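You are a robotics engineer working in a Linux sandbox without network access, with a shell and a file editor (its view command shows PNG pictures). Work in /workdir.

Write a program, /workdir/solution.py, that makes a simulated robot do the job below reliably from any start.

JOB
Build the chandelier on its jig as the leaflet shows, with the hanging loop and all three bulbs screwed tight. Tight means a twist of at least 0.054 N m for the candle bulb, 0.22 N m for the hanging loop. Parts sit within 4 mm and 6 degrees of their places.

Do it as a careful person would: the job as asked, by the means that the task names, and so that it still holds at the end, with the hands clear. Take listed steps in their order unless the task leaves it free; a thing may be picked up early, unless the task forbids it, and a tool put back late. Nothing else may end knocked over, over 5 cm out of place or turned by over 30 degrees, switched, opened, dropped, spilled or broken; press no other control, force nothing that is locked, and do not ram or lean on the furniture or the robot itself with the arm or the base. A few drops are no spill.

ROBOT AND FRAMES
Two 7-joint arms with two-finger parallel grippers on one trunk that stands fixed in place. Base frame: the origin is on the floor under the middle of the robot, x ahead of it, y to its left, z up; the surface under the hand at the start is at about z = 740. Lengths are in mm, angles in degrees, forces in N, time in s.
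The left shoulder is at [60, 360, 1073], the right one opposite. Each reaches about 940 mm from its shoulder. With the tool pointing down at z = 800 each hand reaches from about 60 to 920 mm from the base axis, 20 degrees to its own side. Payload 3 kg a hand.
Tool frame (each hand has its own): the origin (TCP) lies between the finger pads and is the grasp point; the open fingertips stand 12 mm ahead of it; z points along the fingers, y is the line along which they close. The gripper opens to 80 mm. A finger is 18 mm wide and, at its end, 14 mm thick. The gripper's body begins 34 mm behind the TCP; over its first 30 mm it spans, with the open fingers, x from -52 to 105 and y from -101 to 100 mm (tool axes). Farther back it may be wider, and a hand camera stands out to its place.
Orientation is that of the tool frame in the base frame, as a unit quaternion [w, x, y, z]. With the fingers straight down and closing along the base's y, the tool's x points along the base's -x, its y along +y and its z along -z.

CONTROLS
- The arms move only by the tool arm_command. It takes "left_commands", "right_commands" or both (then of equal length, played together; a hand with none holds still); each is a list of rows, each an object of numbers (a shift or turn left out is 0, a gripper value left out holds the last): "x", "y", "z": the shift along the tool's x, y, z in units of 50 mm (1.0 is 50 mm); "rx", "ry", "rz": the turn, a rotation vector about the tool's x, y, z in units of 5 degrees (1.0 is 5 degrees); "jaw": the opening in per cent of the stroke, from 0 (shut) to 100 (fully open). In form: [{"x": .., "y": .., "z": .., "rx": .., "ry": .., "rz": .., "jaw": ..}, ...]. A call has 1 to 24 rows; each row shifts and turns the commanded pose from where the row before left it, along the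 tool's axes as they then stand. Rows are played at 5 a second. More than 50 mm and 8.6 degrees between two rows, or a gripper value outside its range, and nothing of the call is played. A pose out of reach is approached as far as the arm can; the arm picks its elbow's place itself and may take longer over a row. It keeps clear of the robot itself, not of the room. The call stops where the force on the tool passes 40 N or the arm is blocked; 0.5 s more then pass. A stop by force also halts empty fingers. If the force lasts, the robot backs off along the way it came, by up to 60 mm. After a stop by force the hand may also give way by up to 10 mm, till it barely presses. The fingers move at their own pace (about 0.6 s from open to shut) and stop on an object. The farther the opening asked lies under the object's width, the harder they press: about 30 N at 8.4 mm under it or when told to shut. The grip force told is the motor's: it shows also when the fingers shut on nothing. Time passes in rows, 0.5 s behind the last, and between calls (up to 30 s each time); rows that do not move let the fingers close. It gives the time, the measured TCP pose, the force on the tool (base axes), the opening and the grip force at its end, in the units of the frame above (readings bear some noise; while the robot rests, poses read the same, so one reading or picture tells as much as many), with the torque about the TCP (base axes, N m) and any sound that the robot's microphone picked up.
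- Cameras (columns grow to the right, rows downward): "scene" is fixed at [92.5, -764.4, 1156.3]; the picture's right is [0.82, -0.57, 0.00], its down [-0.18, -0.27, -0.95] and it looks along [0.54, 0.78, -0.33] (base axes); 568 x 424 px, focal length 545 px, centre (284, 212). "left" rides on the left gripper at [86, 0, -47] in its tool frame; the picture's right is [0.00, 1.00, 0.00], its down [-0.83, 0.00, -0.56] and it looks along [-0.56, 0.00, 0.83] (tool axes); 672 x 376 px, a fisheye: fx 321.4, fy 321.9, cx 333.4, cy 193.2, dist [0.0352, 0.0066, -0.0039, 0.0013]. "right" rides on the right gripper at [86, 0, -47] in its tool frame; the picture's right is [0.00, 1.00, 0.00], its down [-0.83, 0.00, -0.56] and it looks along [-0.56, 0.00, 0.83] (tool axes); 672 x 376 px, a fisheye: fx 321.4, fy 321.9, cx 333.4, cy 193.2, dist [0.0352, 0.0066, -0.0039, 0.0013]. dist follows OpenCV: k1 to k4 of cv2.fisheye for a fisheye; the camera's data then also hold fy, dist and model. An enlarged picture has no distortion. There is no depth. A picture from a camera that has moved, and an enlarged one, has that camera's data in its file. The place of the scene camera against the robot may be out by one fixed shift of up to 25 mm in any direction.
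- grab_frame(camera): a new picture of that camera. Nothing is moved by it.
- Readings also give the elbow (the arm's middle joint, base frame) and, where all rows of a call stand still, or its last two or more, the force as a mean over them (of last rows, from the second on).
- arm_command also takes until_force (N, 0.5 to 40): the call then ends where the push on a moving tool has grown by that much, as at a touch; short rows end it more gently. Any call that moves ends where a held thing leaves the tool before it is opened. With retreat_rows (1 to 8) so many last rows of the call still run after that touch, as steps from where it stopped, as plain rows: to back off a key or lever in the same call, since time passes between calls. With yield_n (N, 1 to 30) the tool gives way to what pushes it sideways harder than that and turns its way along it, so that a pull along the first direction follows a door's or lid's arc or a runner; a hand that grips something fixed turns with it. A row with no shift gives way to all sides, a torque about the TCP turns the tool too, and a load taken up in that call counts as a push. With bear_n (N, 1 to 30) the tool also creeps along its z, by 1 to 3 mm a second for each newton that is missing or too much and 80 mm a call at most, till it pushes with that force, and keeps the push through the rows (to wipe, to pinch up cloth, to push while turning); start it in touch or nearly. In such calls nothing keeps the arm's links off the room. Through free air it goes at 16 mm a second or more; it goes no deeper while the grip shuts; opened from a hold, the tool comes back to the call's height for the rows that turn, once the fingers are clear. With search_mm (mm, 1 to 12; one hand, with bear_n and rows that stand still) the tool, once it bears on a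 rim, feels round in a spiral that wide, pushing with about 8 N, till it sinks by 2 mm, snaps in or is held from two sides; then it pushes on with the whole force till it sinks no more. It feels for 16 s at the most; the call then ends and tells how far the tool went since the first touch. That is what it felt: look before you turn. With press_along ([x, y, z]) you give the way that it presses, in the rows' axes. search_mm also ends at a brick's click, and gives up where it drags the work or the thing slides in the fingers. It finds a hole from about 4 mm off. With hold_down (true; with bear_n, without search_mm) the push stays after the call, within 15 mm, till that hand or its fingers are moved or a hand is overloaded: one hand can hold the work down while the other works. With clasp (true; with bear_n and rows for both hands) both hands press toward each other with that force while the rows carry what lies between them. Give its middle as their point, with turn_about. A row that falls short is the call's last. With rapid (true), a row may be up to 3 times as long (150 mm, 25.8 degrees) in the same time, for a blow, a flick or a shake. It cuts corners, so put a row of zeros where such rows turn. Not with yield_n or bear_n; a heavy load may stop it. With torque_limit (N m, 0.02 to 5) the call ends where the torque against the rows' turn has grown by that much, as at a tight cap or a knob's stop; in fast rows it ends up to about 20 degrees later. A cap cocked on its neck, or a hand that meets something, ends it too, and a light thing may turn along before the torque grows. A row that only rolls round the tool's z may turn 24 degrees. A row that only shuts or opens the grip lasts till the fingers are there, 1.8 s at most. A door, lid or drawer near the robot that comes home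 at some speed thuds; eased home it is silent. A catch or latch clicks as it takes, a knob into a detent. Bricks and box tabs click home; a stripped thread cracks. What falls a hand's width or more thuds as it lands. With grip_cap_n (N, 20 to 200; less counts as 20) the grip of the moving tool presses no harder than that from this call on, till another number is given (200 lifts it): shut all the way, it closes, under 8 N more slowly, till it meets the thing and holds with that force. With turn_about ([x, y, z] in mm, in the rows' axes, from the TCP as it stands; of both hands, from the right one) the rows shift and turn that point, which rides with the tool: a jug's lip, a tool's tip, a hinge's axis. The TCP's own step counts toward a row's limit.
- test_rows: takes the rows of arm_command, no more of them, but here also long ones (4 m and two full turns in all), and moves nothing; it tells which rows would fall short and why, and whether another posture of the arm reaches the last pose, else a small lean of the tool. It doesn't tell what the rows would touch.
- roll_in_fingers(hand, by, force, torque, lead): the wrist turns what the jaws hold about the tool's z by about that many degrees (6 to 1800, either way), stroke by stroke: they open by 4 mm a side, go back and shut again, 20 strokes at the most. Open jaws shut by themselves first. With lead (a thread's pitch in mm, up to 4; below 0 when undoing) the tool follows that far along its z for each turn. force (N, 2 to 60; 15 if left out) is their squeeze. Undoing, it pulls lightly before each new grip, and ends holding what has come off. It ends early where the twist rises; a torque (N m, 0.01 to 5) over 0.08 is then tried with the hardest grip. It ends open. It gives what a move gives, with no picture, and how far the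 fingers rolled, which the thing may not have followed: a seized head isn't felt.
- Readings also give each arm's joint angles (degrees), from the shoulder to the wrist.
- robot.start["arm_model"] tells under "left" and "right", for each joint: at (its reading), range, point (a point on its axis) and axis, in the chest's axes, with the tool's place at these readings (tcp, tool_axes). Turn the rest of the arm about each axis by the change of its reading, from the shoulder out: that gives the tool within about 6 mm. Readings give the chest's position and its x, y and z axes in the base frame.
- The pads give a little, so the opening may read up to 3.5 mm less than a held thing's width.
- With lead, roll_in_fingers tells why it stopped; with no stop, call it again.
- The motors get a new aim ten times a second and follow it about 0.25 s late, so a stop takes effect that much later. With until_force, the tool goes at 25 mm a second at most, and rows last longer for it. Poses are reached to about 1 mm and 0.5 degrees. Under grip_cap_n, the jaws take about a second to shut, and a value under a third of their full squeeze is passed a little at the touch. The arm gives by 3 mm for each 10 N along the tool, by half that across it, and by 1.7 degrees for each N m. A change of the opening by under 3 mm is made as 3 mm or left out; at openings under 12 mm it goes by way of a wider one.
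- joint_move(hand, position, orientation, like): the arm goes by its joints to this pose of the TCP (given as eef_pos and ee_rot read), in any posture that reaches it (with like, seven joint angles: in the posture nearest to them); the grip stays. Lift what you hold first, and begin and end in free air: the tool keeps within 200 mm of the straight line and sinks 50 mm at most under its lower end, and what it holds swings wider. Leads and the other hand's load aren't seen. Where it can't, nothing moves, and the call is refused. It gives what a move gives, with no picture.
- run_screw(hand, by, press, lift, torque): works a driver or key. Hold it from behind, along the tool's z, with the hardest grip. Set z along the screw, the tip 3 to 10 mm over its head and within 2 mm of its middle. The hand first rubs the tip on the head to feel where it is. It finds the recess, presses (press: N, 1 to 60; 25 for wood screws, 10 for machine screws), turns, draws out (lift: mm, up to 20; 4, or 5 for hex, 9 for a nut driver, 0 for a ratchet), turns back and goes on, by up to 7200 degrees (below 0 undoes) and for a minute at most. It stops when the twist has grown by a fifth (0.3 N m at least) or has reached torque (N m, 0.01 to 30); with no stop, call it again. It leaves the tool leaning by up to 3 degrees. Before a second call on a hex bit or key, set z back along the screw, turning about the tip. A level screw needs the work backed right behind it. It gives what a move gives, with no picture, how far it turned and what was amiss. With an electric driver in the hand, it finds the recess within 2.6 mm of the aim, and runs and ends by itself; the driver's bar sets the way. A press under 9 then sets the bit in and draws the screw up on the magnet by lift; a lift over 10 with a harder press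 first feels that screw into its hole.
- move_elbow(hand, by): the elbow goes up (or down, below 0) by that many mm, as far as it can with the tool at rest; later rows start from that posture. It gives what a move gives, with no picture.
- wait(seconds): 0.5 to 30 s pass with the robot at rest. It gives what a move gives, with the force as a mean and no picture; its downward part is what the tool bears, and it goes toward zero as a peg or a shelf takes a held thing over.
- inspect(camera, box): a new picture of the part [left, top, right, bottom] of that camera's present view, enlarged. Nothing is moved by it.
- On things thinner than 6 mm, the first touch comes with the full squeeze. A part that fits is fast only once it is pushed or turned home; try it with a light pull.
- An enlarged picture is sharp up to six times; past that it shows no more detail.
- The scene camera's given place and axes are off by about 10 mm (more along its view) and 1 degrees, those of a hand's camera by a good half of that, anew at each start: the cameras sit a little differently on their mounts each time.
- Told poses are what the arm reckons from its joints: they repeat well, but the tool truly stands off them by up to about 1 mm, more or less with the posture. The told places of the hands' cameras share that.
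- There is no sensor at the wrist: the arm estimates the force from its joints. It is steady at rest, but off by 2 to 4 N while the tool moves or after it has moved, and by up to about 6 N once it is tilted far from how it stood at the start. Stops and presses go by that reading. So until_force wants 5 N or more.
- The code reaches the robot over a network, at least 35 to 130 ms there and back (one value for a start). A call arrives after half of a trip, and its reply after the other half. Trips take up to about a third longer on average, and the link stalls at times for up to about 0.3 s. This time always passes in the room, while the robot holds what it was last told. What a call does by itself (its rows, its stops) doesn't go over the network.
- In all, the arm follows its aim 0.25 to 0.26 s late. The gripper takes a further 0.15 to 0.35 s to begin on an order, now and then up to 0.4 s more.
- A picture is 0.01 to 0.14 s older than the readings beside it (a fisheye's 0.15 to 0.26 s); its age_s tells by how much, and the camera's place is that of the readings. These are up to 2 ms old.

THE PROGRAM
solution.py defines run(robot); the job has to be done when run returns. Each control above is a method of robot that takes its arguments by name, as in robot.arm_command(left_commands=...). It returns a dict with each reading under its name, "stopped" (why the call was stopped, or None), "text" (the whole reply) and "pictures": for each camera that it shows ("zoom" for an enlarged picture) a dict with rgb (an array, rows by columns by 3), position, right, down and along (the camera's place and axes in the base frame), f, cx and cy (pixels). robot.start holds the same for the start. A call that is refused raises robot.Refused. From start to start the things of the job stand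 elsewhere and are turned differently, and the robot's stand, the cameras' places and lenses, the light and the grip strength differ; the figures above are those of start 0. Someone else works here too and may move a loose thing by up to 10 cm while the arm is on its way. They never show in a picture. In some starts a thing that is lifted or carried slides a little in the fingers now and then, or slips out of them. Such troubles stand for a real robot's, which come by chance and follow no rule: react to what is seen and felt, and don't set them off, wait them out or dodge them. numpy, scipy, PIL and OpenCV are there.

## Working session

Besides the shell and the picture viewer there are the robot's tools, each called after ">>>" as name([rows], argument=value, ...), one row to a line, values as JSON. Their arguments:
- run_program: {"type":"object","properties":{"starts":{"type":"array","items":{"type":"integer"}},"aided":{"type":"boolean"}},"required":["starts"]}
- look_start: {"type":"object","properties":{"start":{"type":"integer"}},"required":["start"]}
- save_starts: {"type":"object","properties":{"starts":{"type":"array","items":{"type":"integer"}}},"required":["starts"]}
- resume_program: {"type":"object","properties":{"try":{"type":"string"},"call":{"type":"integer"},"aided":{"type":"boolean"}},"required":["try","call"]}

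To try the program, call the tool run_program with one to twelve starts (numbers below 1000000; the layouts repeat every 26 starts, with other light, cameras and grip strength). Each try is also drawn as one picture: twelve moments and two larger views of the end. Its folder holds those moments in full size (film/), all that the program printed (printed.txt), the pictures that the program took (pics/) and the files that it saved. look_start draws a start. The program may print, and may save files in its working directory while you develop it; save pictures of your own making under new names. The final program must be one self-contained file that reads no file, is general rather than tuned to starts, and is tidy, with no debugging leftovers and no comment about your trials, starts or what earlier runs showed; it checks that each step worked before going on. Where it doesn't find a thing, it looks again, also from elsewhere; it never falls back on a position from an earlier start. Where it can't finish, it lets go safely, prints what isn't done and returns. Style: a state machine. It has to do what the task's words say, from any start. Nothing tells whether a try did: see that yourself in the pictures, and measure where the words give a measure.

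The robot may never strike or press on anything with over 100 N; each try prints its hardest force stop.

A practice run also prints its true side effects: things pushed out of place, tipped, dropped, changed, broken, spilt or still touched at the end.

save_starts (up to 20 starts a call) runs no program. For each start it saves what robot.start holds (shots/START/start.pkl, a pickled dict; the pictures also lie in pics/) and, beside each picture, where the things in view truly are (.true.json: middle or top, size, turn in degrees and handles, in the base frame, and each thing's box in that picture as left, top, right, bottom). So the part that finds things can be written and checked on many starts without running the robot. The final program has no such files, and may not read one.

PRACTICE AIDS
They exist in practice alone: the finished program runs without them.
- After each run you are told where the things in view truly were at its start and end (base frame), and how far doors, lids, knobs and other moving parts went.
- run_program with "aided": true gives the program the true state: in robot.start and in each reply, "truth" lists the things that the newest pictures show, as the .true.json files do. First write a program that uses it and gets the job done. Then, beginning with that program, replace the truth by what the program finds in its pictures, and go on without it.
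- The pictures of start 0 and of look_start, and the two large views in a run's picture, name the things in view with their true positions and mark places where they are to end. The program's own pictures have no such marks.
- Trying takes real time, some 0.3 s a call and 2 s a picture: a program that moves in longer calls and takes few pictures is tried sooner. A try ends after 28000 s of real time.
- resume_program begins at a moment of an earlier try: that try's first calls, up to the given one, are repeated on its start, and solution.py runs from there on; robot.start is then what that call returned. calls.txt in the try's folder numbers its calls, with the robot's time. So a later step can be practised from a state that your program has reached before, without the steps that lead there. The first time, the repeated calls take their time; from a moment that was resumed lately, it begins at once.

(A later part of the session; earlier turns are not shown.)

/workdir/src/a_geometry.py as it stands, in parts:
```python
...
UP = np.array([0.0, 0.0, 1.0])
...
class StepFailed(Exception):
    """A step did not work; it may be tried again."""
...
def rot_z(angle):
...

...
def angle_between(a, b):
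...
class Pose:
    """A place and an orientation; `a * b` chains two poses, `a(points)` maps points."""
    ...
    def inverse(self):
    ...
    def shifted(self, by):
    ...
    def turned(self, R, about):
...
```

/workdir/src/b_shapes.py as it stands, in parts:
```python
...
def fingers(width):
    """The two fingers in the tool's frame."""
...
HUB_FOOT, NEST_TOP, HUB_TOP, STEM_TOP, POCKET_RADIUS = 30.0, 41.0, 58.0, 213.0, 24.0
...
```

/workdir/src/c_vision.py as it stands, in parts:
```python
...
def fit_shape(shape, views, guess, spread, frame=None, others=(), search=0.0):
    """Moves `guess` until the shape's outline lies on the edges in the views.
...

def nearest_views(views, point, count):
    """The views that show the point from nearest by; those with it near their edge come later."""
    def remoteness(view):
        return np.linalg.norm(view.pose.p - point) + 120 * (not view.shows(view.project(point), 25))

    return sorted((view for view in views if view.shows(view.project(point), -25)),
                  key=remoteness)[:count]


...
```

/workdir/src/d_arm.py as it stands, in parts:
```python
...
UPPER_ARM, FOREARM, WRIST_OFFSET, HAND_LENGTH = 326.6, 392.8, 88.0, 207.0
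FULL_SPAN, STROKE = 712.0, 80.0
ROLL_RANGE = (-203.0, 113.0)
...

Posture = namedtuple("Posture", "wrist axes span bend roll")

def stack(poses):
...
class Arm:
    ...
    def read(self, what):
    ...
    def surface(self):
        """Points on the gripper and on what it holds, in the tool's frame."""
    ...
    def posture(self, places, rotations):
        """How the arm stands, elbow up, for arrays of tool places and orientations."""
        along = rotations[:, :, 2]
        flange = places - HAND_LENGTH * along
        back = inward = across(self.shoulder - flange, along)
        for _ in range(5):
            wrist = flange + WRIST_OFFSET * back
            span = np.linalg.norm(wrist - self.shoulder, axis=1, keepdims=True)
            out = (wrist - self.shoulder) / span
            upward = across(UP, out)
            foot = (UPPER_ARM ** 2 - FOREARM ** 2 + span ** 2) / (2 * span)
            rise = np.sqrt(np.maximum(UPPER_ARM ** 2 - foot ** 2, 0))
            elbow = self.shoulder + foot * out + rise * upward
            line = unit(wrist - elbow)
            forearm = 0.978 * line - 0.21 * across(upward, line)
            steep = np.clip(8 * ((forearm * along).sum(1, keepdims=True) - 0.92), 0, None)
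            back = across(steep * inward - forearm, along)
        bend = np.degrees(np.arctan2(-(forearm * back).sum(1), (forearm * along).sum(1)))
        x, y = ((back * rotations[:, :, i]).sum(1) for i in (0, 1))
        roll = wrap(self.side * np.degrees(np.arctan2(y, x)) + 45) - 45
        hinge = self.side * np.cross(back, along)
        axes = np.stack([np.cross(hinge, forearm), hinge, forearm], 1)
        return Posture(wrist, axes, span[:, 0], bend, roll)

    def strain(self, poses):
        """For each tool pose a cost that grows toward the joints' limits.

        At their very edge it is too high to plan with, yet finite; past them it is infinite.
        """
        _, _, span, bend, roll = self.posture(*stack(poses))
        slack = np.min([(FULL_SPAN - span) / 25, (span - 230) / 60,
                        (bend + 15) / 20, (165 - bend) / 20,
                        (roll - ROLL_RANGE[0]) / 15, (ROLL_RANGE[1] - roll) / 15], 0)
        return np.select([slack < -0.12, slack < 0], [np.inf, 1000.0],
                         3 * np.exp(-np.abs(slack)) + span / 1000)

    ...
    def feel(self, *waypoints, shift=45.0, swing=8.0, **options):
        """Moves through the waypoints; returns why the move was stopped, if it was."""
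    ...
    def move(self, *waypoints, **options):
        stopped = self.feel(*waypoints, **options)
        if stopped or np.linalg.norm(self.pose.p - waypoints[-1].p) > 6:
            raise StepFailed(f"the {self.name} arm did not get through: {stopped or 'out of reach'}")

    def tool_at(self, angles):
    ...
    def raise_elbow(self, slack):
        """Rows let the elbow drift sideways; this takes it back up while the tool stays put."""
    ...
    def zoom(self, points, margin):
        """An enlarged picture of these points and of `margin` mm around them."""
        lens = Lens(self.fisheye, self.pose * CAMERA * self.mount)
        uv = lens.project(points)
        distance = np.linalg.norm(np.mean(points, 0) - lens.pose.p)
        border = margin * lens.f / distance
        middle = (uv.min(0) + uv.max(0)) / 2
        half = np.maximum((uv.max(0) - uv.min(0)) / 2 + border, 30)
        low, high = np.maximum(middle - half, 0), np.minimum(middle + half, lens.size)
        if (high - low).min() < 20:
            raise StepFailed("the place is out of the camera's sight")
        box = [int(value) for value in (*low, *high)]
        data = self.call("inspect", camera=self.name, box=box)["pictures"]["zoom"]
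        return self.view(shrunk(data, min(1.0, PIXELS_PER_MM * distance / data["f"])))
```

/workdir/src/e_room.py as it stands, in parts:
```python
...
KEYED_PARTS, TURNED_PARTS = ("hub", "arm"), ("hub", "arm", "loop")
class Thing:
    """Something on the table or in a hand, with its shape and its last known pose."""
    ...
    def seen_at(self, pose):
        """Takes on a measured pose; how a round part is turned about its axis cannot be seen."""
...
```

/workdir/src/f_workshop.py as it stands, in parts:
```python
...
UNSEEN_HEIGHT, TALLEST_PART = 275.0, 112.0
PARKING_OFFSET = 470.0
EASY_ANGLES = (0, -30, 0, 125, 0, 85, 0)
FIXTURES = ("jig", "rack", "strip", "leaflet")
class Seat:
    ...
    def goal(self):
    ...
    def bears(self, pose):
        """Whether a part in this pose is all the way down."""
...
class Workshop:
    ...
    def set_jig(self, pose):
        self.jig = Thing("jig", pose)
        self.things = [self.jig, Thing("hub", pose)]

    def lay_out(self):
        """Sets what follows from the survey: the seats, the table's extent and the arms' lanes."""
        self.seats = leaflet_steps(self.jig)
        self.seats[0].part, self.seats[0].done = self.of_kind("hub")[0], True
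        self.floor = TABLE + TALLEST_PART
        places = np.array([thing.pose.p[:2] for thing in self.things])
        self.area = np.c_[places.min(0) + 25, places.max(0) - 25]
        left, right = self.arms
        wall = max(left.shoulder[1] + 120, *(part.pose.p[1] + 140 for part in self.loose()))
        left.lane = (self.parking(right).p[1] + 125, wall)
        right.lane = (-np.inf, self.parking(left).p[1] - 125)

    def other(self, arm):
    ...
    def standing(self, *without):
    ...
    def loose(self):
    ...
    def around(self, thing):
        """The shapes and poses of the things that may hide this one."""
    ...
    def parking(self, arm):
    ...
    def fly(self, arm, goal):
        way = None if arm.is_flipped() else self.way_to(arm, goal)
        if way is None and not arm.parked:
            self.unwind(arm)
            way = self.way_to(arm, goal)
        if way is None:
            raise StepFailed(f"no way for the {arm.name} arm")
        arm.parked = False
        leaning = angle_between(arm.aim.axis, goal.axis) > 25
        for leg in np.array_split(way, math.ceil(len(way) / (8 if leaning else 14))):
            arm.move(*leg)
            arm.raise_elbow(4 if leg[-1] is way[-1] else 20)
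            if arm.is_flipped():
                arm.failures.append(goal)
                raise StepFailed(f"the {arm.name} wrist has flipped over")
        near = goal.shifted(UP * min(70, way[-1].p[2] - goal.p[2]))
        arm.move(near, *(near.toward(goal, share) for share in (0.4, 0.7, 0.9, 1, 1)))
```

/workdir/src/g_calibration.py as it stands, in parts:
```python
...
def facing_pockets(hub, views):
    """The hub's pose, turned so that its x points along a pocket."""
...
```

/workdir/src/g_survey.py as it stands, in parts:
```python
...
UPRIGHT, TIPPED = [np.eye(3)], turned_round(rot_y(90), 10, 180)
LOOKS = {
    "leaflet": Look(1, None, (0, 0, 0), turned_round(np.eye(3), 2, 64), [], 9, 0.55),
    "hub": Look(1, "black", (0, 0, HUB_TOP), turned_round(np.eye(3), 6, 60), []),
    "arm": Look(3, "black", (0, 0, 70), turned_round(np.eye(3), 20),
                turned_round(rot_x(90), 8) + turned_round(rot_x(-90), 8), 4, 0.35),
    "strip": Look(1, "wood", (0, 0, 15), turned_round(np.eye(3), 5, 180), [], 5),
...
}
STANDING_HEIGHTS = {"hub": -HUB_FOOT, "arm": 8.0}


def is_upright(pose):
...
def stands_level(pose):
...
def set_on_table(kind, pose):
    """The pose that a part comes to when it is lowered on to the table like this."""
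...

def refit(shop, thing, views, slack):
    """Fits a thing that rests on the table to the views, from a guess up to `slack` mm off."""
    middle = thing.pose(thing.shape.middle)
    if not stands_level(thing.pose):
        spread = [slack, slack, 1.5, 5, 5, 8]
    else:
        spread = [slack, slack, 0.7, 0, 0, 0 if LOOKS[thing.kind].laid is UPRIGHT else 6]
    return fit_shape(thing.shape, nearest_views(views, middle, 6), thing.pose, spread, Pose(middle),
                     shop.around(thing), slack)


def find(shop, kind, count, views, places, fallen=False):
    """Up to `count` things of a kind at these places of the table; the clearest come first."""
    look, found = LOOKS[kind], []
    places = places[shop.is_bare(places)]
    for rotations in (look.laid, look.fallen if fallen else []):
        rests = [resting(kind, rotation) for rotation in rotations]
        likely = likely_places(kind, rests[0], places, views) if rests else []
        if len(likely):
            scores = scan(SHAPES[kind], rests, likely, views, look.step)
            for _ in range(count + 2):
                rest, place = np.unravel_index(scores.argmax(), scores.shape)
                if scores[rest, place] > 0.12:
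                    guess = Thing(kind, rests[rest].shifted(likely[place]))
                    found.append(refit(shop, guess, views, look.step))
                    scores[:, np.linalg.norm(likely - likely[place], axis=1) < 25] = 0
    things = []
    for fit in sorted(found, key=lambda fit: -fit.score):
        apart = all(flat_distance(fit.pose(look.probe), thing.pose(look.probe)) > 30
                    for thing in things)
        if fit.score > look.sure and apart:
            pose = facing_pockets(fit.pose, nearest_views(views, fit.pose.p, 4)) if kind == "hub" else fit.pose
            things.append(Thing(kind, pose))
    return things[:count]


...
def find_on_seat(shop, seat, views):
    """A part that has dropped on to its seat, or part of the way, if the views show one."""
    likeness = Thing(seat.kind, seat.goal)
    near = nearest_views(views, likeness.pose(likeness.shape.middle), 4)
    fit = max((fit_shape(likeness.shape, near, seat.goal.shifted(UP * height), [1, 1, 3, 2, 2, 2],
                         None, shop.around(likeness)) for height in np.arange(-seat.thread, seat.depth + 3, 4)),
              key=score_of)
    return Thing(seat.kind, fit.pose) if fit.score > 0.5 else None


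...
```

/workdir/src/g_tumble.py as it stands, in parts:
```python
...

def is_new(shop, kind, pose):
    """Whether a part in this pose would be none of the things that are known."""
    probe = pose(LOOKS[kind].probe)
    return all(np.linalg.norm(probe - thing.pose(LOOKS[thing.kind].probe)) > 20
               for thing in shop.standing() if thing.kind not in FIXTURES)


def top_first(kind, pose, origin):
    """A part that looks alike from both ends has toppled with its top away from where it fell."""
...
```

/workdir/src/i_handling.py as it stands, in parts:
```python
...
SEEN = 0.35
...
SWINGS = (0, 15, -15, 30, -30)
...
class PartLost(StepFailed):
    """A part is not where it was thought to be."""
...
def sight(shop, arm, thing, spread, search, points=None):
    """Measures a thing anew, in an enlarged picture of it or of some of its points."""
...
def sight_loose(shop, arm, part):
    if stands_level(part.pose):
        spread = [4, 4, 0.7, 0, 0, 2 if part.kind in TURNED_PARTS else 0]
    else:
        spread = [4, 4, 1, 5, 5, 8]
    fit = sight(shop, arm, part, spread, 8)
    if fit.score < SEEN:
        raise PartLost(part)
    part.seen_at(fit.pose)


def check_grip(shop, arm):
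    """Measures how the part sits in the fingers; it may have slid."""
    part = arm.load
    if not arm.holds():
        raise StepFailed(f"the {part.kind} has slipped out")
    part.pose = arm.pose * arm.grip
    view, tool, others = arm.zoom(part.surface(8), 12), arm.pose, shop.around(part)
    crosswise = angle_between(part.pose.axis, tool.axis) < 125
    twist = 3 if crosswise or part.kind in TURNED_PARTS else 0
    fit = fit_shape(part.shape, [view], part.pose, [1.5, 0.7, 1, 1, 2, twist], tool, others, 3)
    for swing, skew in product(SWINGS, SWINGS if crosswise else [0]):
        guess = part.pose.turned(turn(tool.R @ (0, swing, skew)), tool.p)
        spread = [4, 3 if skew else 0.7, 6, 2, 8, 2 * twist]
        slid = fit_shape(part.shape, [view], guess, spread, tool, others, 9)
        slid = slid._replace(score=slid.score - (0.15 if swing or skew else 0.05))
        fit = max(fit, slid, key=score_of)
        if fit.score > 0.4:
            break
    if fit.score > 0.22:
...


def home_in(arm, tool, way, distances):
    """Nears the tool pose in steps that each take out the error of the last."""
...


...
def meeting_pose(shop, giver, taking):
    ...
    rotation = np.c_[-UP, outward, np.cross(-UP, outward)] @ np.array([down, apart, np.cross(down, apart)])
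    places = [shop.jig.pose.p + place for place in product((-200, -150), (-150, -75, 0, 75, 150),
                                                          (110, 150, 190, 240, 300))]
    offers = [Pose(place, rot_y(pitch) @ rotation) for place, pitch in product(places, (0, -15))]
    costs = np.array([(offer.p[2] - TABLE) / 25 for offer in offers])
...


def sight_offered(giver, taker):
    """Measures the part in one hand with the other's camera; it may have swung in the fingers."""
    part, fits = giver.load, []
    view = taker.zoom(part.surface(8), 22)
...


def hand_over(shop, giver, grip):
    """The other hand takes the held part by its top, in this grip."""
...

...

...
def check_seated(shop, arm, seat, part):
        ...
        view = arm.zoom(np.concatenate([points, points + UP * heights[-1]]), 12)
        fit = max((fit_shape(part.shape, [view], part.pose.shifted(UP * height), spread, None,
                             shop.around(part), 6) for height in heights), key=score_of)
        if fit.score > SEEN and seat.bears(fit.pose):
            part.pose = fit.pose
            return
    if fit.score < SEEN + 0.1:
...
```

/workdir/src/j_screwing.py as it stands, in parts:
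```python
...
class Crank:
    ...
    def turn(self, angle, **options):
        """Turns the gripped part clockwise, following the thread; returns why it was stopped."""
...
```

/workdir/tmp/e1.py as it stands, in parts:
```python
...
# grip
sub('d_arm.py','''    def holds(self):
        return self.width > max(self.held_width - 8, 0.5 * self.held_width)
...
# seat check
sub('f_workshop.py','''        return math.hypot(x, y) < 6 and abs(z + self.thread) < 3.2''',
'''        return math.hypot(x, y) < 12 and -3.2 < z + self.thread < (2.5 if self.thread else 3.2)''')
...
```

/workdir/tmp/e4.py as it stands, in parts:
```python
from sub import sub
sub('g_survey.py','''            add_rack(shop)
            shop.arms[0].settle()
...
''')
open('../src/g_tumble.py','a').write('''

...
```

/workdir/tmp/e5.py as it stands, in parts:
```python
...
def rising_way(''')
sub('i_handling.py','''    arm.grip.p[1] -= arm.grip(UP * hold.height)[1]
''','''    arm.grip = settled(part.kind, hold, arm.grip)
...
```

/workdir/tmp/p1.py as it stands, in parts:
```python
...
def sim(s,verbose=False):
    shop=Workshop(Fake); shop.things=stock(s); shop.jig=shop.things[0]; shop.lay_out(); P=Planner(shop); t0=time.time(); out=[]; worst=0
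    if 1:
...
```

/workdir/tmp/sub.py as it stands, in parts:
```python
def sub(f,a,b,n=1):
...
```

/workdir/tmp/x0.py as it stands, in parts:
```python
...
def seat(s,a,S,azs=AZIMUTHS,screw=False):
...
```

View /workdir/tmp/a.png

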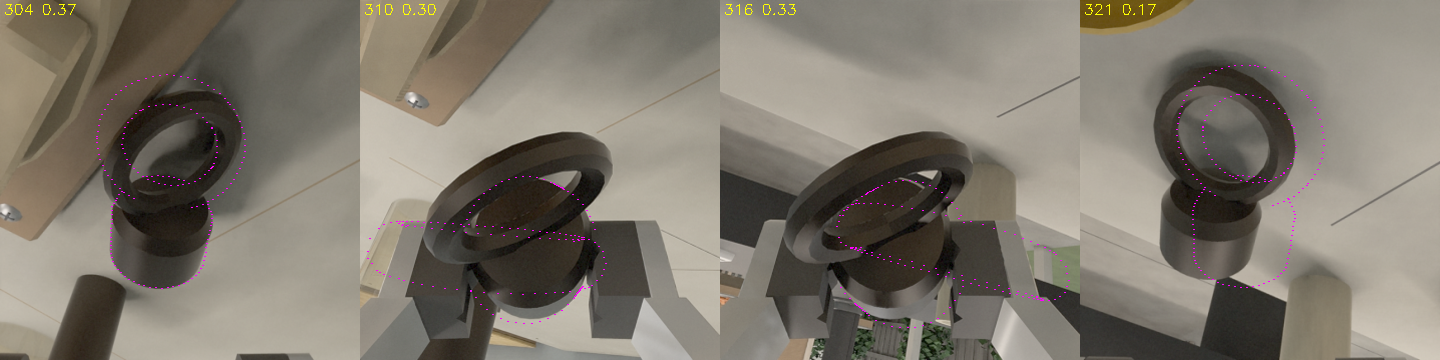

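```bash
cd /workdir/tmp; python3 - <<'E'
from sub import sub
sub('c_vision.py','''def nearest_views(views, point, count):''','''class Match:
    """The best fit so far of a thing's shape to some views, out of several guesses."""

    def __init__(self, thing, views, others, frame=None):
        self.shape, self.views, self.others, self.frame = thing.shape, views, others, frame
        self.pose, self.score, self.merit = thing.pose, 0.0, 0.0

    def attempt(self, guesses, spread, search, handicap=0.0, enough=1.0):
        """Tries the guesses until the score is enough; to count they must make up the handicap."""
        for guess in guesses:
            if self.score >= enough:
                break
            frame = self.frame or Pose(guess(self.shape.middle))
            fit = fit_shape(self.shape, self.views, guess, spread, frame, self.others, search)
            if fit.score - handicap > self.merit:
                self.pose, self.score, self.merit = fit.pose, fit.score, fit.score - handicap
        return self


def nearest_views(views, point, count):''')
sub('g_survey.py','''    middle = thing.pose(thing.shape.middle)
    if not stands_level(thing.pose):
        spread = [slack, slack, 1.5, 5, 5, 8]
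    else:
        spread = [slack, slack, 0.7, 0, 0, 0 if LOOKS[thing.kind].laid is UPRIGHT else 6]
    return fit_shape(thing.shape, nearest_views(views, middle, 6), thing.pose, spread, Pose(middle),
                     shop.around(thing), slack)
''','''    kind, pose = thing.kind, thing.pose
    match = Match(thing, nearest_views(views, pose(thing.shape.middle), 6), shop.around(thing))
    if stands_level(pose):
        yaw = 0 if LOOKS[kind].laid is UPRIGHT else 4
        return match.attempt([pose], [4, 4, 0.7, 0, 0, yaw], slack)
    propped = [4, 4, 1.5, 5, 5, 8]
    match.attempt([set_on_table(kind, pose)], [4, 4, 0.7, 1, 1, 8], slack)
    match.attempt([pose], propped, slack, 0.06)
    if match.score > 0.25:
        match.attempt(spun(kind, match.pose), propped, slack, 0.06, 0.58)
    return match
''')
sub('g_survey.py','''def refit(shop, thing, views, slack):
    """Fits a thing that rests on the table to the views,''','''def spun(kind, pose):
    """The pose turned about its axis by more and more, if the part is not round."""
    steps = sorted(range(-6, 7), key=abs)[1:] if kind in SPIN_STEPS else []
    return [pose * Pose(R=rot_z(step * SPIN_STEPS[kind])) for step in steps]


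def refit(shop, thing, views, slack):
    """Fits a thing that rests somewhere to the views,''')
sub('g_survey.py','''STANDING_HEIGHTS = {"hub": -HUB_FOOT, "arm": 8.0}
''','''STANDING_HEIGHTS = {"hub": -HUB_FOOT, "arm": 8.0}
SPIN_STEPS = {"arm": 7, "loop": 15}
''')
sub('g_survey.py','''        if fit.score > look.sure and apart:
            pose = facing_pockets(fit.pose, nearest_views(views, fit.pose.p, 4)) if kind == "hub" else fit.pose
            things.append(Thing(kind, pose))
''','''        if fit.score > look.sure and apart and is_new(shop, kind, fit.pose):
            things.append(Thing(kind, fit.pose))
            if kind == "hub":
                things[-1].pose = facing_pockets(fit.pose, nearest_views(views, fit.pose.p, 4))
''')
isnew='''def is_new(shop, kind, pose):
    """Whether a part in this pose would be none of the things that are known."""
    probe = pose(LOOKS[kind].probe)
    return all(np.linalg.norm(probe - thing.pose(LOOKS[thing.kind].probe)) > 20
               for thing in shop.standing() if thing.kind not in FIXTURES)


'''
sub('g_tumble.py',isnew,'')
sub('g_survey.py','def find(shop, kind',isnew+'def find(shop, kind')
sub('g_survey.py','''    likeness = Thing(seat.kind, seat.goal)
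    near = nearest_views(views, likeness.pose(likeness.shape.middle), 4)
    fit = max((fit_shape(likeness.shape, near, seat.goal.shifted(UP * height), [1, 1, 3, 2, 2, 2],
                         None, shop.around(likeness)) for height in np.arange(-seat.thread, seat.depth + 3, 4)),
              key=score_of)
    return Thing(seat.kind, fit.pose) if fit.score > 0.5 else None
''','''    likeness = Thing(seat.kind, seat.goal)
    near = nearest_views(views, likeness.pose(likeness.shape.middle), 4)
    guesses = [seat.goal.shifted(UP * rise) for rise in np.arange(-seat.thread, seat.depth + 3, 4)]
    match = Match(likeness, near, shop.around(likeness)).attempt(guesses, [1, 1, 3, 2, 2, 2], 0)
    return Thing(seat.kind, match.pose) if match.score > 0.5 else None
''')
sub('g_survey.py','''                part.pose = fit.pose
            elif''','''                part.seen_at(fit.pose)
            elif''')
sub('i_handling.py','''    if stands_level(part.pose):
        spread = [4, 4, 0.7, 0, 0, 2 if part.kind in TURNED_PARTS else 0]
    else:
        spread = [4, 4, 1, 5, 5, 8]
    fit = sight(shop, arm, part, spread, 8)
    if fit.score < SEEN:
        raise PartLost(part)
    part.seen_at(fit.pose)
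''','''    match = refit(shop, part, [arm.zoom(part.surface(8), 14)], 8)
    if match.score < SEEN:
        raise PartLost(part)
    part.seen_at(match.pose)
''')
s=open('/workdir/src/i_handling.py').read()
a=s.index('    view, tool, others = arm.zoom'); b=s.index('def home_in')
s=s[:a]+'''    tool, crosswise = arm.pose, angle_between(part.pose.axis, arm.pose.axis) < 125
    twist = 3 if crosswise or part.kind in TURNED_PARTS else 0
    slid = [4, 1.5 if crosswise else 0.7, 6, 2, 8, 2 * twist]
    match = Match(part, [arm.zoom(part.surface(8), 12)], shop.around(part), tool)
    match.attempt([part.pose], [1.5, 0.7, 1, 1, 2, twist], 3)
    match.attempt([part.pose], slid, 9, 0.05)
    if crosswise:
        match.attempt(spun(part.kind, match.pose), slid, 5, 0.08, 0.5)
    swung = [part.pose.turned(turn(tool.R @ (0, swing, skew)), tool.p)
             for swing, skew in product(SWINGS, SWINGS if crosswise else [0])]
    if match.attempt(swung[1:], slid, 9, 0.15, 0.45).score > 0.25:
        part.seen_at(match.pose)
        arm.grip = tool.inverse() * part.pose


'''+s[b:]
a=s.index('    part, fits = giver.load, []'); b=s.index('def hand_over')
s=s[:a]+'''    part, tool, spread = giver.load, giver.pose, [2, 2, 2, 2, 4, 2]
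    match = Match(part, [taker.zoom(part.surface(8), 22)], [(fingers(giver.width), tool)], tool)
    match.attempt([part.pose.turned(turn(swing * tool.R[:, 1]), tool.p)
                   for swing in (0, 12, -12, 24, -24, 36, -36)], spread, 5, enough=0.6)
    if match.attempt(spun(part.kind, match.pose), spread, 5, 0.08, 0.5).score < SEEN:
        raise StepFailed(f"the {taker.name} camera does not see the {part.kind}")
    part.seen_at(match.pose)
    giver.grip = tool.inverse() * part.pose


'''+s[b:]
a=s.index('        fit = max((fit_shape(part.shape, [view], part.pose.shifted(UP * height)')
s=s[:a]+'''        match = Match(part, [view], shop.around(part))
        match.attempt([part.pose.shifted(UP * height) for height in heights], spread, 6)
        if match.score > SEEN and seat.bears(match.pose):
            part.pose = match.pose
            return
    if match.score < SEEN + 0.1:
        raise PartLost(part)
    part.pose = match.pose
    raise StepFailed(f"the {part.kind} is not down on its seat")
'''
open('/workdir/src/i_handling.py','w').write(s)
# zoom never fails
sub('d_arm.py','''        low, high = np.maximum(middle - half, 0), np.minimum(middle + half, lens.size)
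        if (high - low).min() < 20:
            raise StepFailed("the place is out of the camera's sight")
''','''        low, high = np.clip(middle - half, 0, lens.size - 40), np.clip(middle + half, 40, lens.size)
''')
sub('d_arm.py','''        stopped = self.feel(*waypoints, **options)
        if stopped or np.linalg.norm(self.pose.p - waypoints[-1].p) > 6:
            raise StepFailed(f"the {self.name} arm did not get through: {stopped or 'out of reach'}")
''','''        """Moves through the waypoints, and makes sure that the last one is reached."""
        for way in (waypoints, waypoints[-1:]):
            stopped = self.feel(*way, **options)
            error = np.linalg.norm(self.pose.p - way[-1].p)
            if stopped or error > 15:
                break
            if error < 6:
                return
        raise StepFailed(f"the {self.name} arm did not get through: {stopped or 'out of reach'}")
''')
# wall
sub('d_arm.py','Posture = namedtuple("Posture", "wrist axes span bend roll")','Posture = namedtuple("Posture", "elbow wrist axes span bend roll")')
sub('d_arm.py','return Posture(wrist, axes, span[:, 0], bend, roll)','return Posture(elbow, wrist, axes, span[:, 0], bend, roll)')
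sub('d_arm.py','''        _, _, span, bend, roll = self.posture(*stack(poses))
        slack = np.min([(FULL_SPAN - span) / 25, (span - 230) / 60,
''','''        elbow, _, _, span, bend, roll = self.posture(*stack(poses))
        slack = np.min([(FULL_SPAN - span) / 25, (span - 230) / 60,
                        (self.lane[1] - ELBOW_ROOM - elbow[:, 1]) / 12,
''')
sub('d_arm.py','FULL_SPAN, STROKE = 712.0, 80.0','FULL_SPAN, STROKE, ELBOW_ROOM = 712.0, 80.0, 100.0')
sub('f_workshop.py','''        self.things = [self.jig, Thing("hub", pose)]
''','''        self.things = [self.jig, Thing("hub", pose)]
        left, right = self.arms
        wall = max(left.shoulder[1] + 125, pose.p[1] + WALL_OFFSET)
        left.lane = (self.parking(right).p[1] + 125, wall)
        right.lane = (-np.inf, self.parking(left).p[1] - 125)
''')
sub('f_workshop.py','''        left, right = self.arms
        wall = max(left.shoulder[1] + 120, *(part.pose.p[1] + 140 for part in self.loose()))
        left.lane = (self.parking(right).p[1] + 125, wall)
        right.lane = (-np.inf, self.parking(left).p[1] - 125)
''','')
sub('f_workshop.py','''the seats, the table's extent and the arms' lanes."""''','''the seats and the table's extent."""''')
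sub('f_workshop.py','PARKING_OFFSET = 470.0','PARKING_OFFSET, WALL_OFFSET = 470.0, 635.0')
sub('f_workshop.py','''            arm.raise_elbow(4 if leg[-1] is way[-1] else 20)
''','''            cornered = arm.read("elbow")[1] > arm.lane[1] - ELBOW_ROOM
            arm.raise_elbow(4 if cornered or leg[-1] is way[-1] else 20)
''')
sub('i_handling.py','''    places = [shop.jig.pose.p + place for place in product((-200, -150), (-150, -75, 0, 75, 150),
                                                          (110, 150, 190, 240, 300))]
''','''    offsets = product((-200, -150, -80), range(-225, 226, 75), (110, 150, 190, 240, 300))
    places = [shop.jig.pose.p + offset for offset in offsets]
''')
E
sed -i 's/shop.things=stock(s); shop.jig=shop.things\[0\]; shop.lay_out()/T=stock(s); shop.set_jig(T[0].pose); shop.things=T; shop.jig=T[0]; shop.lay_out()/' p1.py
cat q23.py | head -30; grep -n "lane" top.py full.py
```

```text
from top import *
for kind in FOOT_HOLDS:
    T=Thing(kind,resting(kind,(LOOKS[kind].fallen if kind not in('loop','bulb') else LOOKS[kind].laid)[0]).shifted(vec(500,0,740)))
    g=grasps(kind,T.pose)[0]; out=[]
    for tool in g.tools:
        for grip in g.grips:
            gg=tool.inverse()*T.pose
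            roll=0 if kind in TURNED_PARTS else bearing(gg.R[2])
            tk=gg*Pose(R=rot_z(roll))*grip.inverse()
            out.append(cKDTree(GRIPPER.surface(11)).query(tk(GRIPPER.surface(11)))[0].min())
    print(kind,np.round(out))
top.py:24:    for a,(m,bias,parked,lane) in zip(s.arms,st['arms']): a.mount,a.bias,a.parked,a.lane,a.calibrated=Pose(*m),bias,parked,lane,True
full.py:4:      arms=[((a.mount.p,a.mount.R),a.bias,a.parked,a.lane) for a in s.arms],area=s.area,call=COUNT[0]+BASE[0],start={k:v for k,v in START.items()})
full.py:40:            for a,(m,bias,parked,lane) in zip(s.arms,st['arms']): a.mount,a.bias,a.parked,a.lane,a.calibrated=Pose(*m),bias,parked,lane,True; a.aim=a.pose
```

```bash
cd /workdir && ls && wc -l src/*.py && cat build.py
```

```text
build.py
pics
runs
shots
solution.py
src
start0
tmp
   133 src/a_geometry.py
   224 src/b_shapes.py
   282 src/c_vision.py
   227 src/d_arm.py
   124 src/e_room.py
   195 src/f_workshop.py
   144 src/g_calibration.py
   202 src/g_survey.py
    90 src/g_tumble.py
   329 src/h_planning.py
   293 src/i_handling.py
   177 src/j_screwing.py
   210 src/k_machine.py
  2630 total
import sys,glob
parts=[open(f).read().rstrip('\n')+'\n' for f in sorted(glob.glob('/workdir/src/*.py'))]
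parts+=[open('/workdir/tmp/'+f).read() for f in sys.argv[1:]]
src='\n\n'.join(parts)
compile(src,'solution.py','exec')
open('/workdir/solution.py','w').write(src)
print(len(src.split('\n')),'lines')
```

```bash
cd /workdir && cat src/a_geometry.py src/b_shapes.py
```

```text
"""Builds the three-light chandelier on its jig, in the order of the leaflet.

Lengths are in mm, angles in degrees, forces in N. Parts are found and measured with the hand
cameras, by fitting the outlines of their known shapes to the pictures.
"""
import math
from collections import Counter, namedtuple
from enum import Enum, auto
from functools import lru_cache
from itertools import islice, product

import cv2
import numpy as np
from scipy import ndimage
from scipy.optimize import least_squares
from scipy.spatial import cKDTree
from scipy.spatial.transform import Rotation

UP = np.array([0.0, 0.0, 1.0])
HANDS = ("left", "right")


class StepFailed(Exception):
    """A step did not work; it may be tried again."""


class CannotFinish(Exception):
    """The job cannot go on."""


# ---------------------------------------------------------------------------------------------
# Geometry
# ---------------------------------------------------------------------------------------------

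def vec(*values):
    return np.array(values, float)


def unit(v):
    v = np.asarray(v, float)
    return v / np.maximum(np.linalg.norm(v, axis=-1, keepdims=True), 1e-9)


def across(v, axis):
    """The direction of what is left of v at right angles to the unit vector `axis`."""
    return unit(v - (v * axis).sum(-1, keepdims=True) * axis)


def turn(rotvec):
    return Rotation.from_rotvec(rotvec, degrees=True).as_matrix()


def turn_of(matrix):
    return Rotation.from_matrix(matrix).as_rotvec(degrees=True)


def rot_x(angle):
    return turn([angle, 0, 0])


def rot_y(angle):
    return turn([0, angle, 0])


def rot_z(angle):
    return turn([0, 0, angle])


def heading(angle):
    return vec(math.cos(math.radians(angle)), math.sin(math.radians(angle)), 0)


def bearing(v):
    return math.degrees(math.atan2(v[1], v[0]))


def wrap(angle, period=360.0):
    return (angle + period / 2) % period - period / 2


def angle_between(a, b):
    return math.degrees(math.acos(np.clip(unit(a) @ unit(b), -1, 1)))


def aligning(a, b):
    """The least turn that takes direction a to direction b."""
    return turn(unit(np.cross(a, b)) * angle_between(a, b))


def flat_distance(a, b):
    return math.hypot(a[0] - b[0], a[1] - b[1])


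class Pose:
    """A place and an orientation; `a * b` chains two poses, `a(points)` maps points."""

    def __init__(self, p=(0, 0, 0), R=None):
        self.p = np.array(p, float)
        self.R = np.eye(3) if R is None else np.array(R, float)

    def __mul__(self, other):
        return Pose(self(other.p), self.R @ other.R)

    def __call__(self, points):
        return np.asarray(points, float) @ self.R.T + self.p

    def inverse(self):
        return Pose(-self.R.T @ self.p, self.R.T)

    def shifted(self, by):
        return Pose(self.p + by, self.R)

    def turned(self, R, about):
        return Pose(about + R @ (self.p - about), R @ self.R)

    def toward(self, other, share):
        return Pose(self.p + share * (other.p - self.p),
                    turn(share * turn_of(other.R @ self.R.T)) @ self.R)

    @property
    def axis(self):
        return self.R[:, 2]


def small_pose(six):
    return Pose(six[:3], turn(six[3:]))


def tool_rotation(azimuth, tilt=0.0):
    """Fingers down, the camera's side toward `azimuth` and raised by `tilt`."""
    return rot_z(azimuth) @ np.diag([1.0, -1.0, -1.0]) @ rot_y(tilt)


# ---------------------------------------------------------------------------------------------
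# Shapes
# ---------------------------------------------------------------------------------------------

def dotted(a, b, spacing):
    count = max(1, round(np.linalg.norm(b - a) / spacing))
    points = a + np.outer((np.arange(count) + 0.5) / count, b - a)
    return points, np.tile(unit(b - a), (count, 1))


def rim(polygon, spacing):
    """Points all round a polygon, its corners among them."""
    return np.concatenate([np.linspace(a, b, math.ceil(np.linalg.norm(b - a) / spacing), False)
                           for a, b in zip(polygon, np.roll(polygon, -1, 0))])


def circle(count):
    around = np.linspace(0, 2 * np.pi, count, False)
    return np.c_[np.cos(around), np.sin(around), 0 * around]


class Lathe:
    """A solid of revolution about z; its (radius, z) profile runs counter-clockwise."""
    CELL = 0.2

    def __init__(self, profile, creases=(), pose=None):
        self.profile = np.array(profile, float)
        self.creases = creases
        self.pose = pose or Pose()
        self.low = self.profile[:, 1].min() - 1
        cells = (self.profile - [0, self.low]) / self.CELL
        mask = np.zeros(cells.max(0).astype(int)[::-1] + 8, np.uint8)
        cv2.fillPoly(mask, [np.round(cells).astype(np.int32)], 1)
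        self.mask = cv2.erode(mask, np.ones((5, 5), np.uint8)) > 0
        step = np.roll(self.profile, -1, 0) - self.profile
        self.normals = unit(np.c_[step[:, 1], -step[:, 0]])

    def contains(self, points):
        row = ((points[..., 2] - self.low) / self.CELL + 0.5).astype(int)
        col = (np.hypot(points[..., 0], points[..., 1]) / self.CELL + 0.5).astype(int)
        rows, cols = self.mask.shape
        return self.mask[np.clip(row, 0, rows - 1), np.clip(col, 0, cols - 1)]

    def surface(self, spacing):
        return np.concatenate([r * circle(math.ceil(2 * np.pi * r / spacing) + 1) + UP * z
                               for r, z in rim(self.profile, spacing)])

    def outline(self, eye, spacing):
        """Points and tangents of the limbs and creases that face `eye`."""
        found = []
        reach, toward = math.hypot(eye[0], eye[1]), math.atan2(eye[1], eye[0])
        for i, (r, z) in enumerate(self.profile):
            r_next, z_next = self.profile[(i + 1) % len(self.profile)]
            nr, nz = self.normals[i]
            if abs(nr) * reach > 1e-6 and r + r_next > 0:
                cosine = (nr * r - nz * (eye[2] - z)) / (nr * reach)
                for side in (-1, 1) if abs(cosine) < 1 else ():
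                    out = heading(math.degrees(toward + side * math.acos(cosine)))
                    found.append(dotted(out * r + UP * z, out * r_next + UP * z_next, spacing))
            if r > 0:
                out = circle(max(8, int(2 * np.pi * r / spacing)))
                before, after = (n[0] * (out @ eye - r) + n[1] * (eye[2] - z) > 0
                                 for n in (self.normals[i - 1], self.normals[i]))
                out = out[before | after if i in self.creases else before ^ after]
                found.append((out * r + UP * z, np.cross(UP, out)))
        return found


class Prism:
    """A convex, counter-clockwise polygon drawn out along z."""

    def __init__(self, polygon, low, high, pose=None):
        self.polygon = np.array(polygon, float)
        self.low, self.high = low, high
        self.pose = pose or Pose()
        step = np.roll(self.polygon, -1, 0) - self.polygon
        self.normals = unit(np.c_[step[:, 1], -step[:, 0]])
        self.offsets = (self.normals * self.polygon).sum(1)

    def contains(self, points):
        within = (points[..., :2] @ self.normals.T < self.offsets - 0.4).all(-1)
        return within & (points[..., 2] > self.low + 0.4) & (points[..., 2] < self.high - 0.4)

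    def surface(self, spacing):
        edge = rim(self.polygon, spacing)
        lines = [np.arange(low, high, spacing) for low, high in zip(edge.min(0), edge.max(0))]
        face = np.stack(np.meshgrid(*lines), -1).reshape(-1, 2)
        face = face[(face @ self.normals.T < self.offsets - 1).all(1)]
        levels = np.linspace(self.low, self.high, math.ceil((self.high - self.low) / spacing) + 1)
        layers = [(edge, z) for z in levels] + [(face, self.low), (face, self.high)]
        return np.concatenate([np.c_[flat, np.full(len(flat), z)] for flat, z in layers])

    def outline(self, eye, spacing):
        found = []
        facing = self.normals @ eye[:2] > self.offsets
        for i, a in enumerate(self.polygon):
            b = self.polygon[(i + 1) % len(self.polygon)]
            if facing[i] != facing[i - 1]:
                found.append(dotted(vec(*a, self.low), vec(*a, self.high), spacing))
            for z, seen in ((self.low, eye[2] < self.low), (self.high, eye[2] > self.high)):
                if seen != facing[i]:
                    found.append(dotted(vec(*a, z), vec(*b, z), spacing))
        return found


class Shape:
    """Solids joined into one part. `bare` solids only hide things and give no edges."""

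    def __init__(self, *solids, bare=(), clear=False):
        self.solids, self.bare, self.clear = solids, bare, clear
        self.surfaces = {}
        points = self.surface(8)
        self.middle = (points.min(0) + points.max(0)) / 2
        self.radius = np.linalg.norm(points - self.middle, axis=1).max()

    def surface(self, spacing):
        if spacing not in self.surfaces:
            self.surfaces[spacing] = np.concatenate([solid.pose(solid.surface(spacing))
                                                     for solid in (*self.solids, *self.bare)])
        return self.surfaces[spacing]

    def hides(self, points):
        hidden = np.zeros(points.shape[:-1], bool)
        for solid in (*self.solids, *self.bare):
            hidden |= solid.contains(solid.pose.inverse()(points))
        return hidden

    def outline(self, eye, spacing):
        points, tangents = [], []
        for solid in self.solids:
            for p, t in solid.outline(solid.pose.inverse()(eye), spacing):
                points.append(solid.pose(p))
                tangents.append(t @ solid.pose.R.T)
        return np.concatenate(points), np.concatenate(tangents)


def tube(inner, outer, height, creases=(3,)):
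    return Lathe([(inner, 0), (outer, 0), (outer, height), (inner, height)], creases)


def rod(a, b, radius):
    a, b = np.array(a, float), np.array(b, float)
    length = np.linalg.norm(b - a)
    return Lathe([(0, 0), (radius, 0), (radius, length), (0, length)],
                 pose=Pose(a, aligning(UP, b - a)))


def block(x, y, z, pose=None):
    return Prism([(x[0], y[0]), (x[1], y[0]), (x[1], y[1]), (x[0], y[1])], *z, pose)


def torus(radius, thickness, pose):
    return Lathe(thickness * circle(12)[:, :2] + [radius, 0], pose=pose)


ALONG_X = Pose(R=[[0, 0, 1], [1, 0, 0], [0, 1, 0]])


def fingers(width):
    """The two fingers in the tool's frame."""
    edge = width / 2
    sections = ([(0, -9), (14, -9), (14, 10), (0, 10)],
                [(18, -27), (26, -27), (14, -9), (8, -9)],
                [(12, -45), (26, -45), (26, -27), (12, -27)])
    solids = []
    for section in sections:
        solids.append(Prism([(edge + y, z) for y, z in section], -10.5, 10.5, ALONG_X))
        solids.append(Prism([(-edge - y, z) for y, z in section[::-1]], -10.5, 10.5, ALONG_X))
    return Shape(*solids)


GRIPPER = Shape(
    Prism([(-34, -21), (-34, 21), (-50, 30), (-112, 33), (-112, -33), (-50, -30)], -103, 103,
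          Pose(R=[[0, 1, 0], [0, 0, 1], [1, 0, 0]])),
    block((-53, -30), (-19, 19), (-83, -41)),
    block((71, 109), (-15, 15), (-86, -43)),
    block((28, 80), (-13, 13), (-102, -68)),
    rod((0, 0, -250), (0, 0, -110), 47))

# The forearm's frame lies in the wrist; y points to the robot's middle and z away from the elbow.
FOREARM_LINK = Shape(
    rod((0, -60, 0), (0, 133, 0), 54),
    Prism([(-60, 0), (-60, -280), (70, -280), (120, -160), (133, 0)], -54, 54, ALONG_X))

# The frames of jig and hub lie on the table under the stem; that of any other part in its foot.
HUB_FOOT, NEST_TOP, HUB_TOP, STEM_TOP, POCKET_RADIUS = 30.0, 41.0, 58.0, 213.0, 24.0
ARM_SPAN, POST_TOP, POST_SEAT = 100.0, 110.0, 55.0

PLATE, NEST = block((-65, 65), (-75, 75), (0, 11)), rod((0, 0, 0), (0, 0, NEST_TOP), 50)
NEST_BLOCKS = [block((41.2, 49), (-15.3, 15.3), (HUB_FOOT, NEST_TOP), Pose(R=rot_z(60 * i)))
               for i in range(6)]
HEXAGON = Prism([46.19 * heading(30 + 60 * i)[:2] for i in range(6)], HUB_FOOT, HUB_TOP)
STEM = Lathe([(0, HUB_TOP), (5, HUB_TOP), (5, STEM_TOP - 17), (4.8, STEM_TOP - 16),
              (4.8, STEM_TOP - 0.8), (4, STEM_TOP), (0, STEM_TOP)])
POST = Lathe([(0, 42), (4, 42), (13, 50), (13, POST_SEAT), (8.9, POST_SEAT), (8.9, 95.7),
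              (8.9, 108), (7.9, POST_TOP), (6.7, POST_TOP), (6.7, 98), (0, 98)], (5, 8))
PEG = block((-ARM_SPAN - 7, -ARM_SPAN + 7), (-7, 7), (15, 48))
ARM_BENDS = ([(0, 44), (0, 20)], [(-16, 5), (-38, 5)], [(-51, 14), (-65, 34)], [(-76, 41), (-93, 41)])

SHAPES = {
    "jig": Shape(PLATE, *NEST_BLOCKS, bare=(rod((0, 0, 0), (0, 0, HUB_FOOT + 1), 52),)),
    "jig with hub": Shape(PLATE, HEXAGON, STEM, bare=(NEST,)),
    "hub in jig": Shape(HEXAGON, STEM, bare=(NEST,)),
    "hub": Shape(HEXAGON, STEM),
    "rack": Shape(block((-117, -83), (-97, 97), (0, 38)), block((-38, -18), (-97, 97), (0, 8))),
    "strip": Shape(block((-20, 20), (-95, 95), (0, 15))),
    "leaflet": Shape(Prism([(0, -210), (2, -210), (2, 210), (0, 210)], 4, 305, Pose(R=rot_y(29.5)))),
    "arm": Shape(POST, PEG, *(rod((a[0], 0, a[1]), (b[0], 0, b[1]), 4.2) for a, b in ARM_BENDS)),
    "cover": Shape(Lathe([(5.5, 0), (41, 0), (41, 1.7), (35, 8.4), (24, 13.9), (12, 16.4), (12, 30),
                          (5.5, 30)], (6, 7))),
    "column": Shape(tube(5.5, 11, 75)),
    "collar": Shape(Lathe([(6.5, 0), (10, 0), (15, 3), (18, 8), (18, 16), (15, 21), (10, 24),
                           (6.5, 24)], (7,))),
    "loop": Shape(Lathe([(6.6, 0), (13, 0), (13, 14.2), (11, 18.2), (0, 18.2), (0, 13), (5.3, 13),
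                         (5.3, 1.3)], (0, 1, 7)), torus(14, 3, Pose((0, 0, 33.4), rot_y(90)))),
    "cup": Shape(Lathe([(9.4, 0), (29, 0), (30, 1), (30, 13.8), (29.8, 13.8), (27.8, 3.4),
                        (9.4, 3.4)], (3, 6))),
    "sleeve": Shape(Lathe([(9.3, 0), (12.5, 0), (12.5, 51), (10.3, 51), (9.3, 50)], (2, 4))),
    "bulb": Shape(Lathe([(0, 0), (3, 0), (5.3, 2), (5.3, 14), (6.6, 14), (9.3, 20), (14, 29),
                         (16, 36.5), (16, 47), (13.3, 56), (7.5, 62), (2, 64), (0, 64)], (1,))),
    "shade": Shape(Lathe([(0, 0), (27, 0), (27, 110), (0, 110)]), clear=True),
}
```

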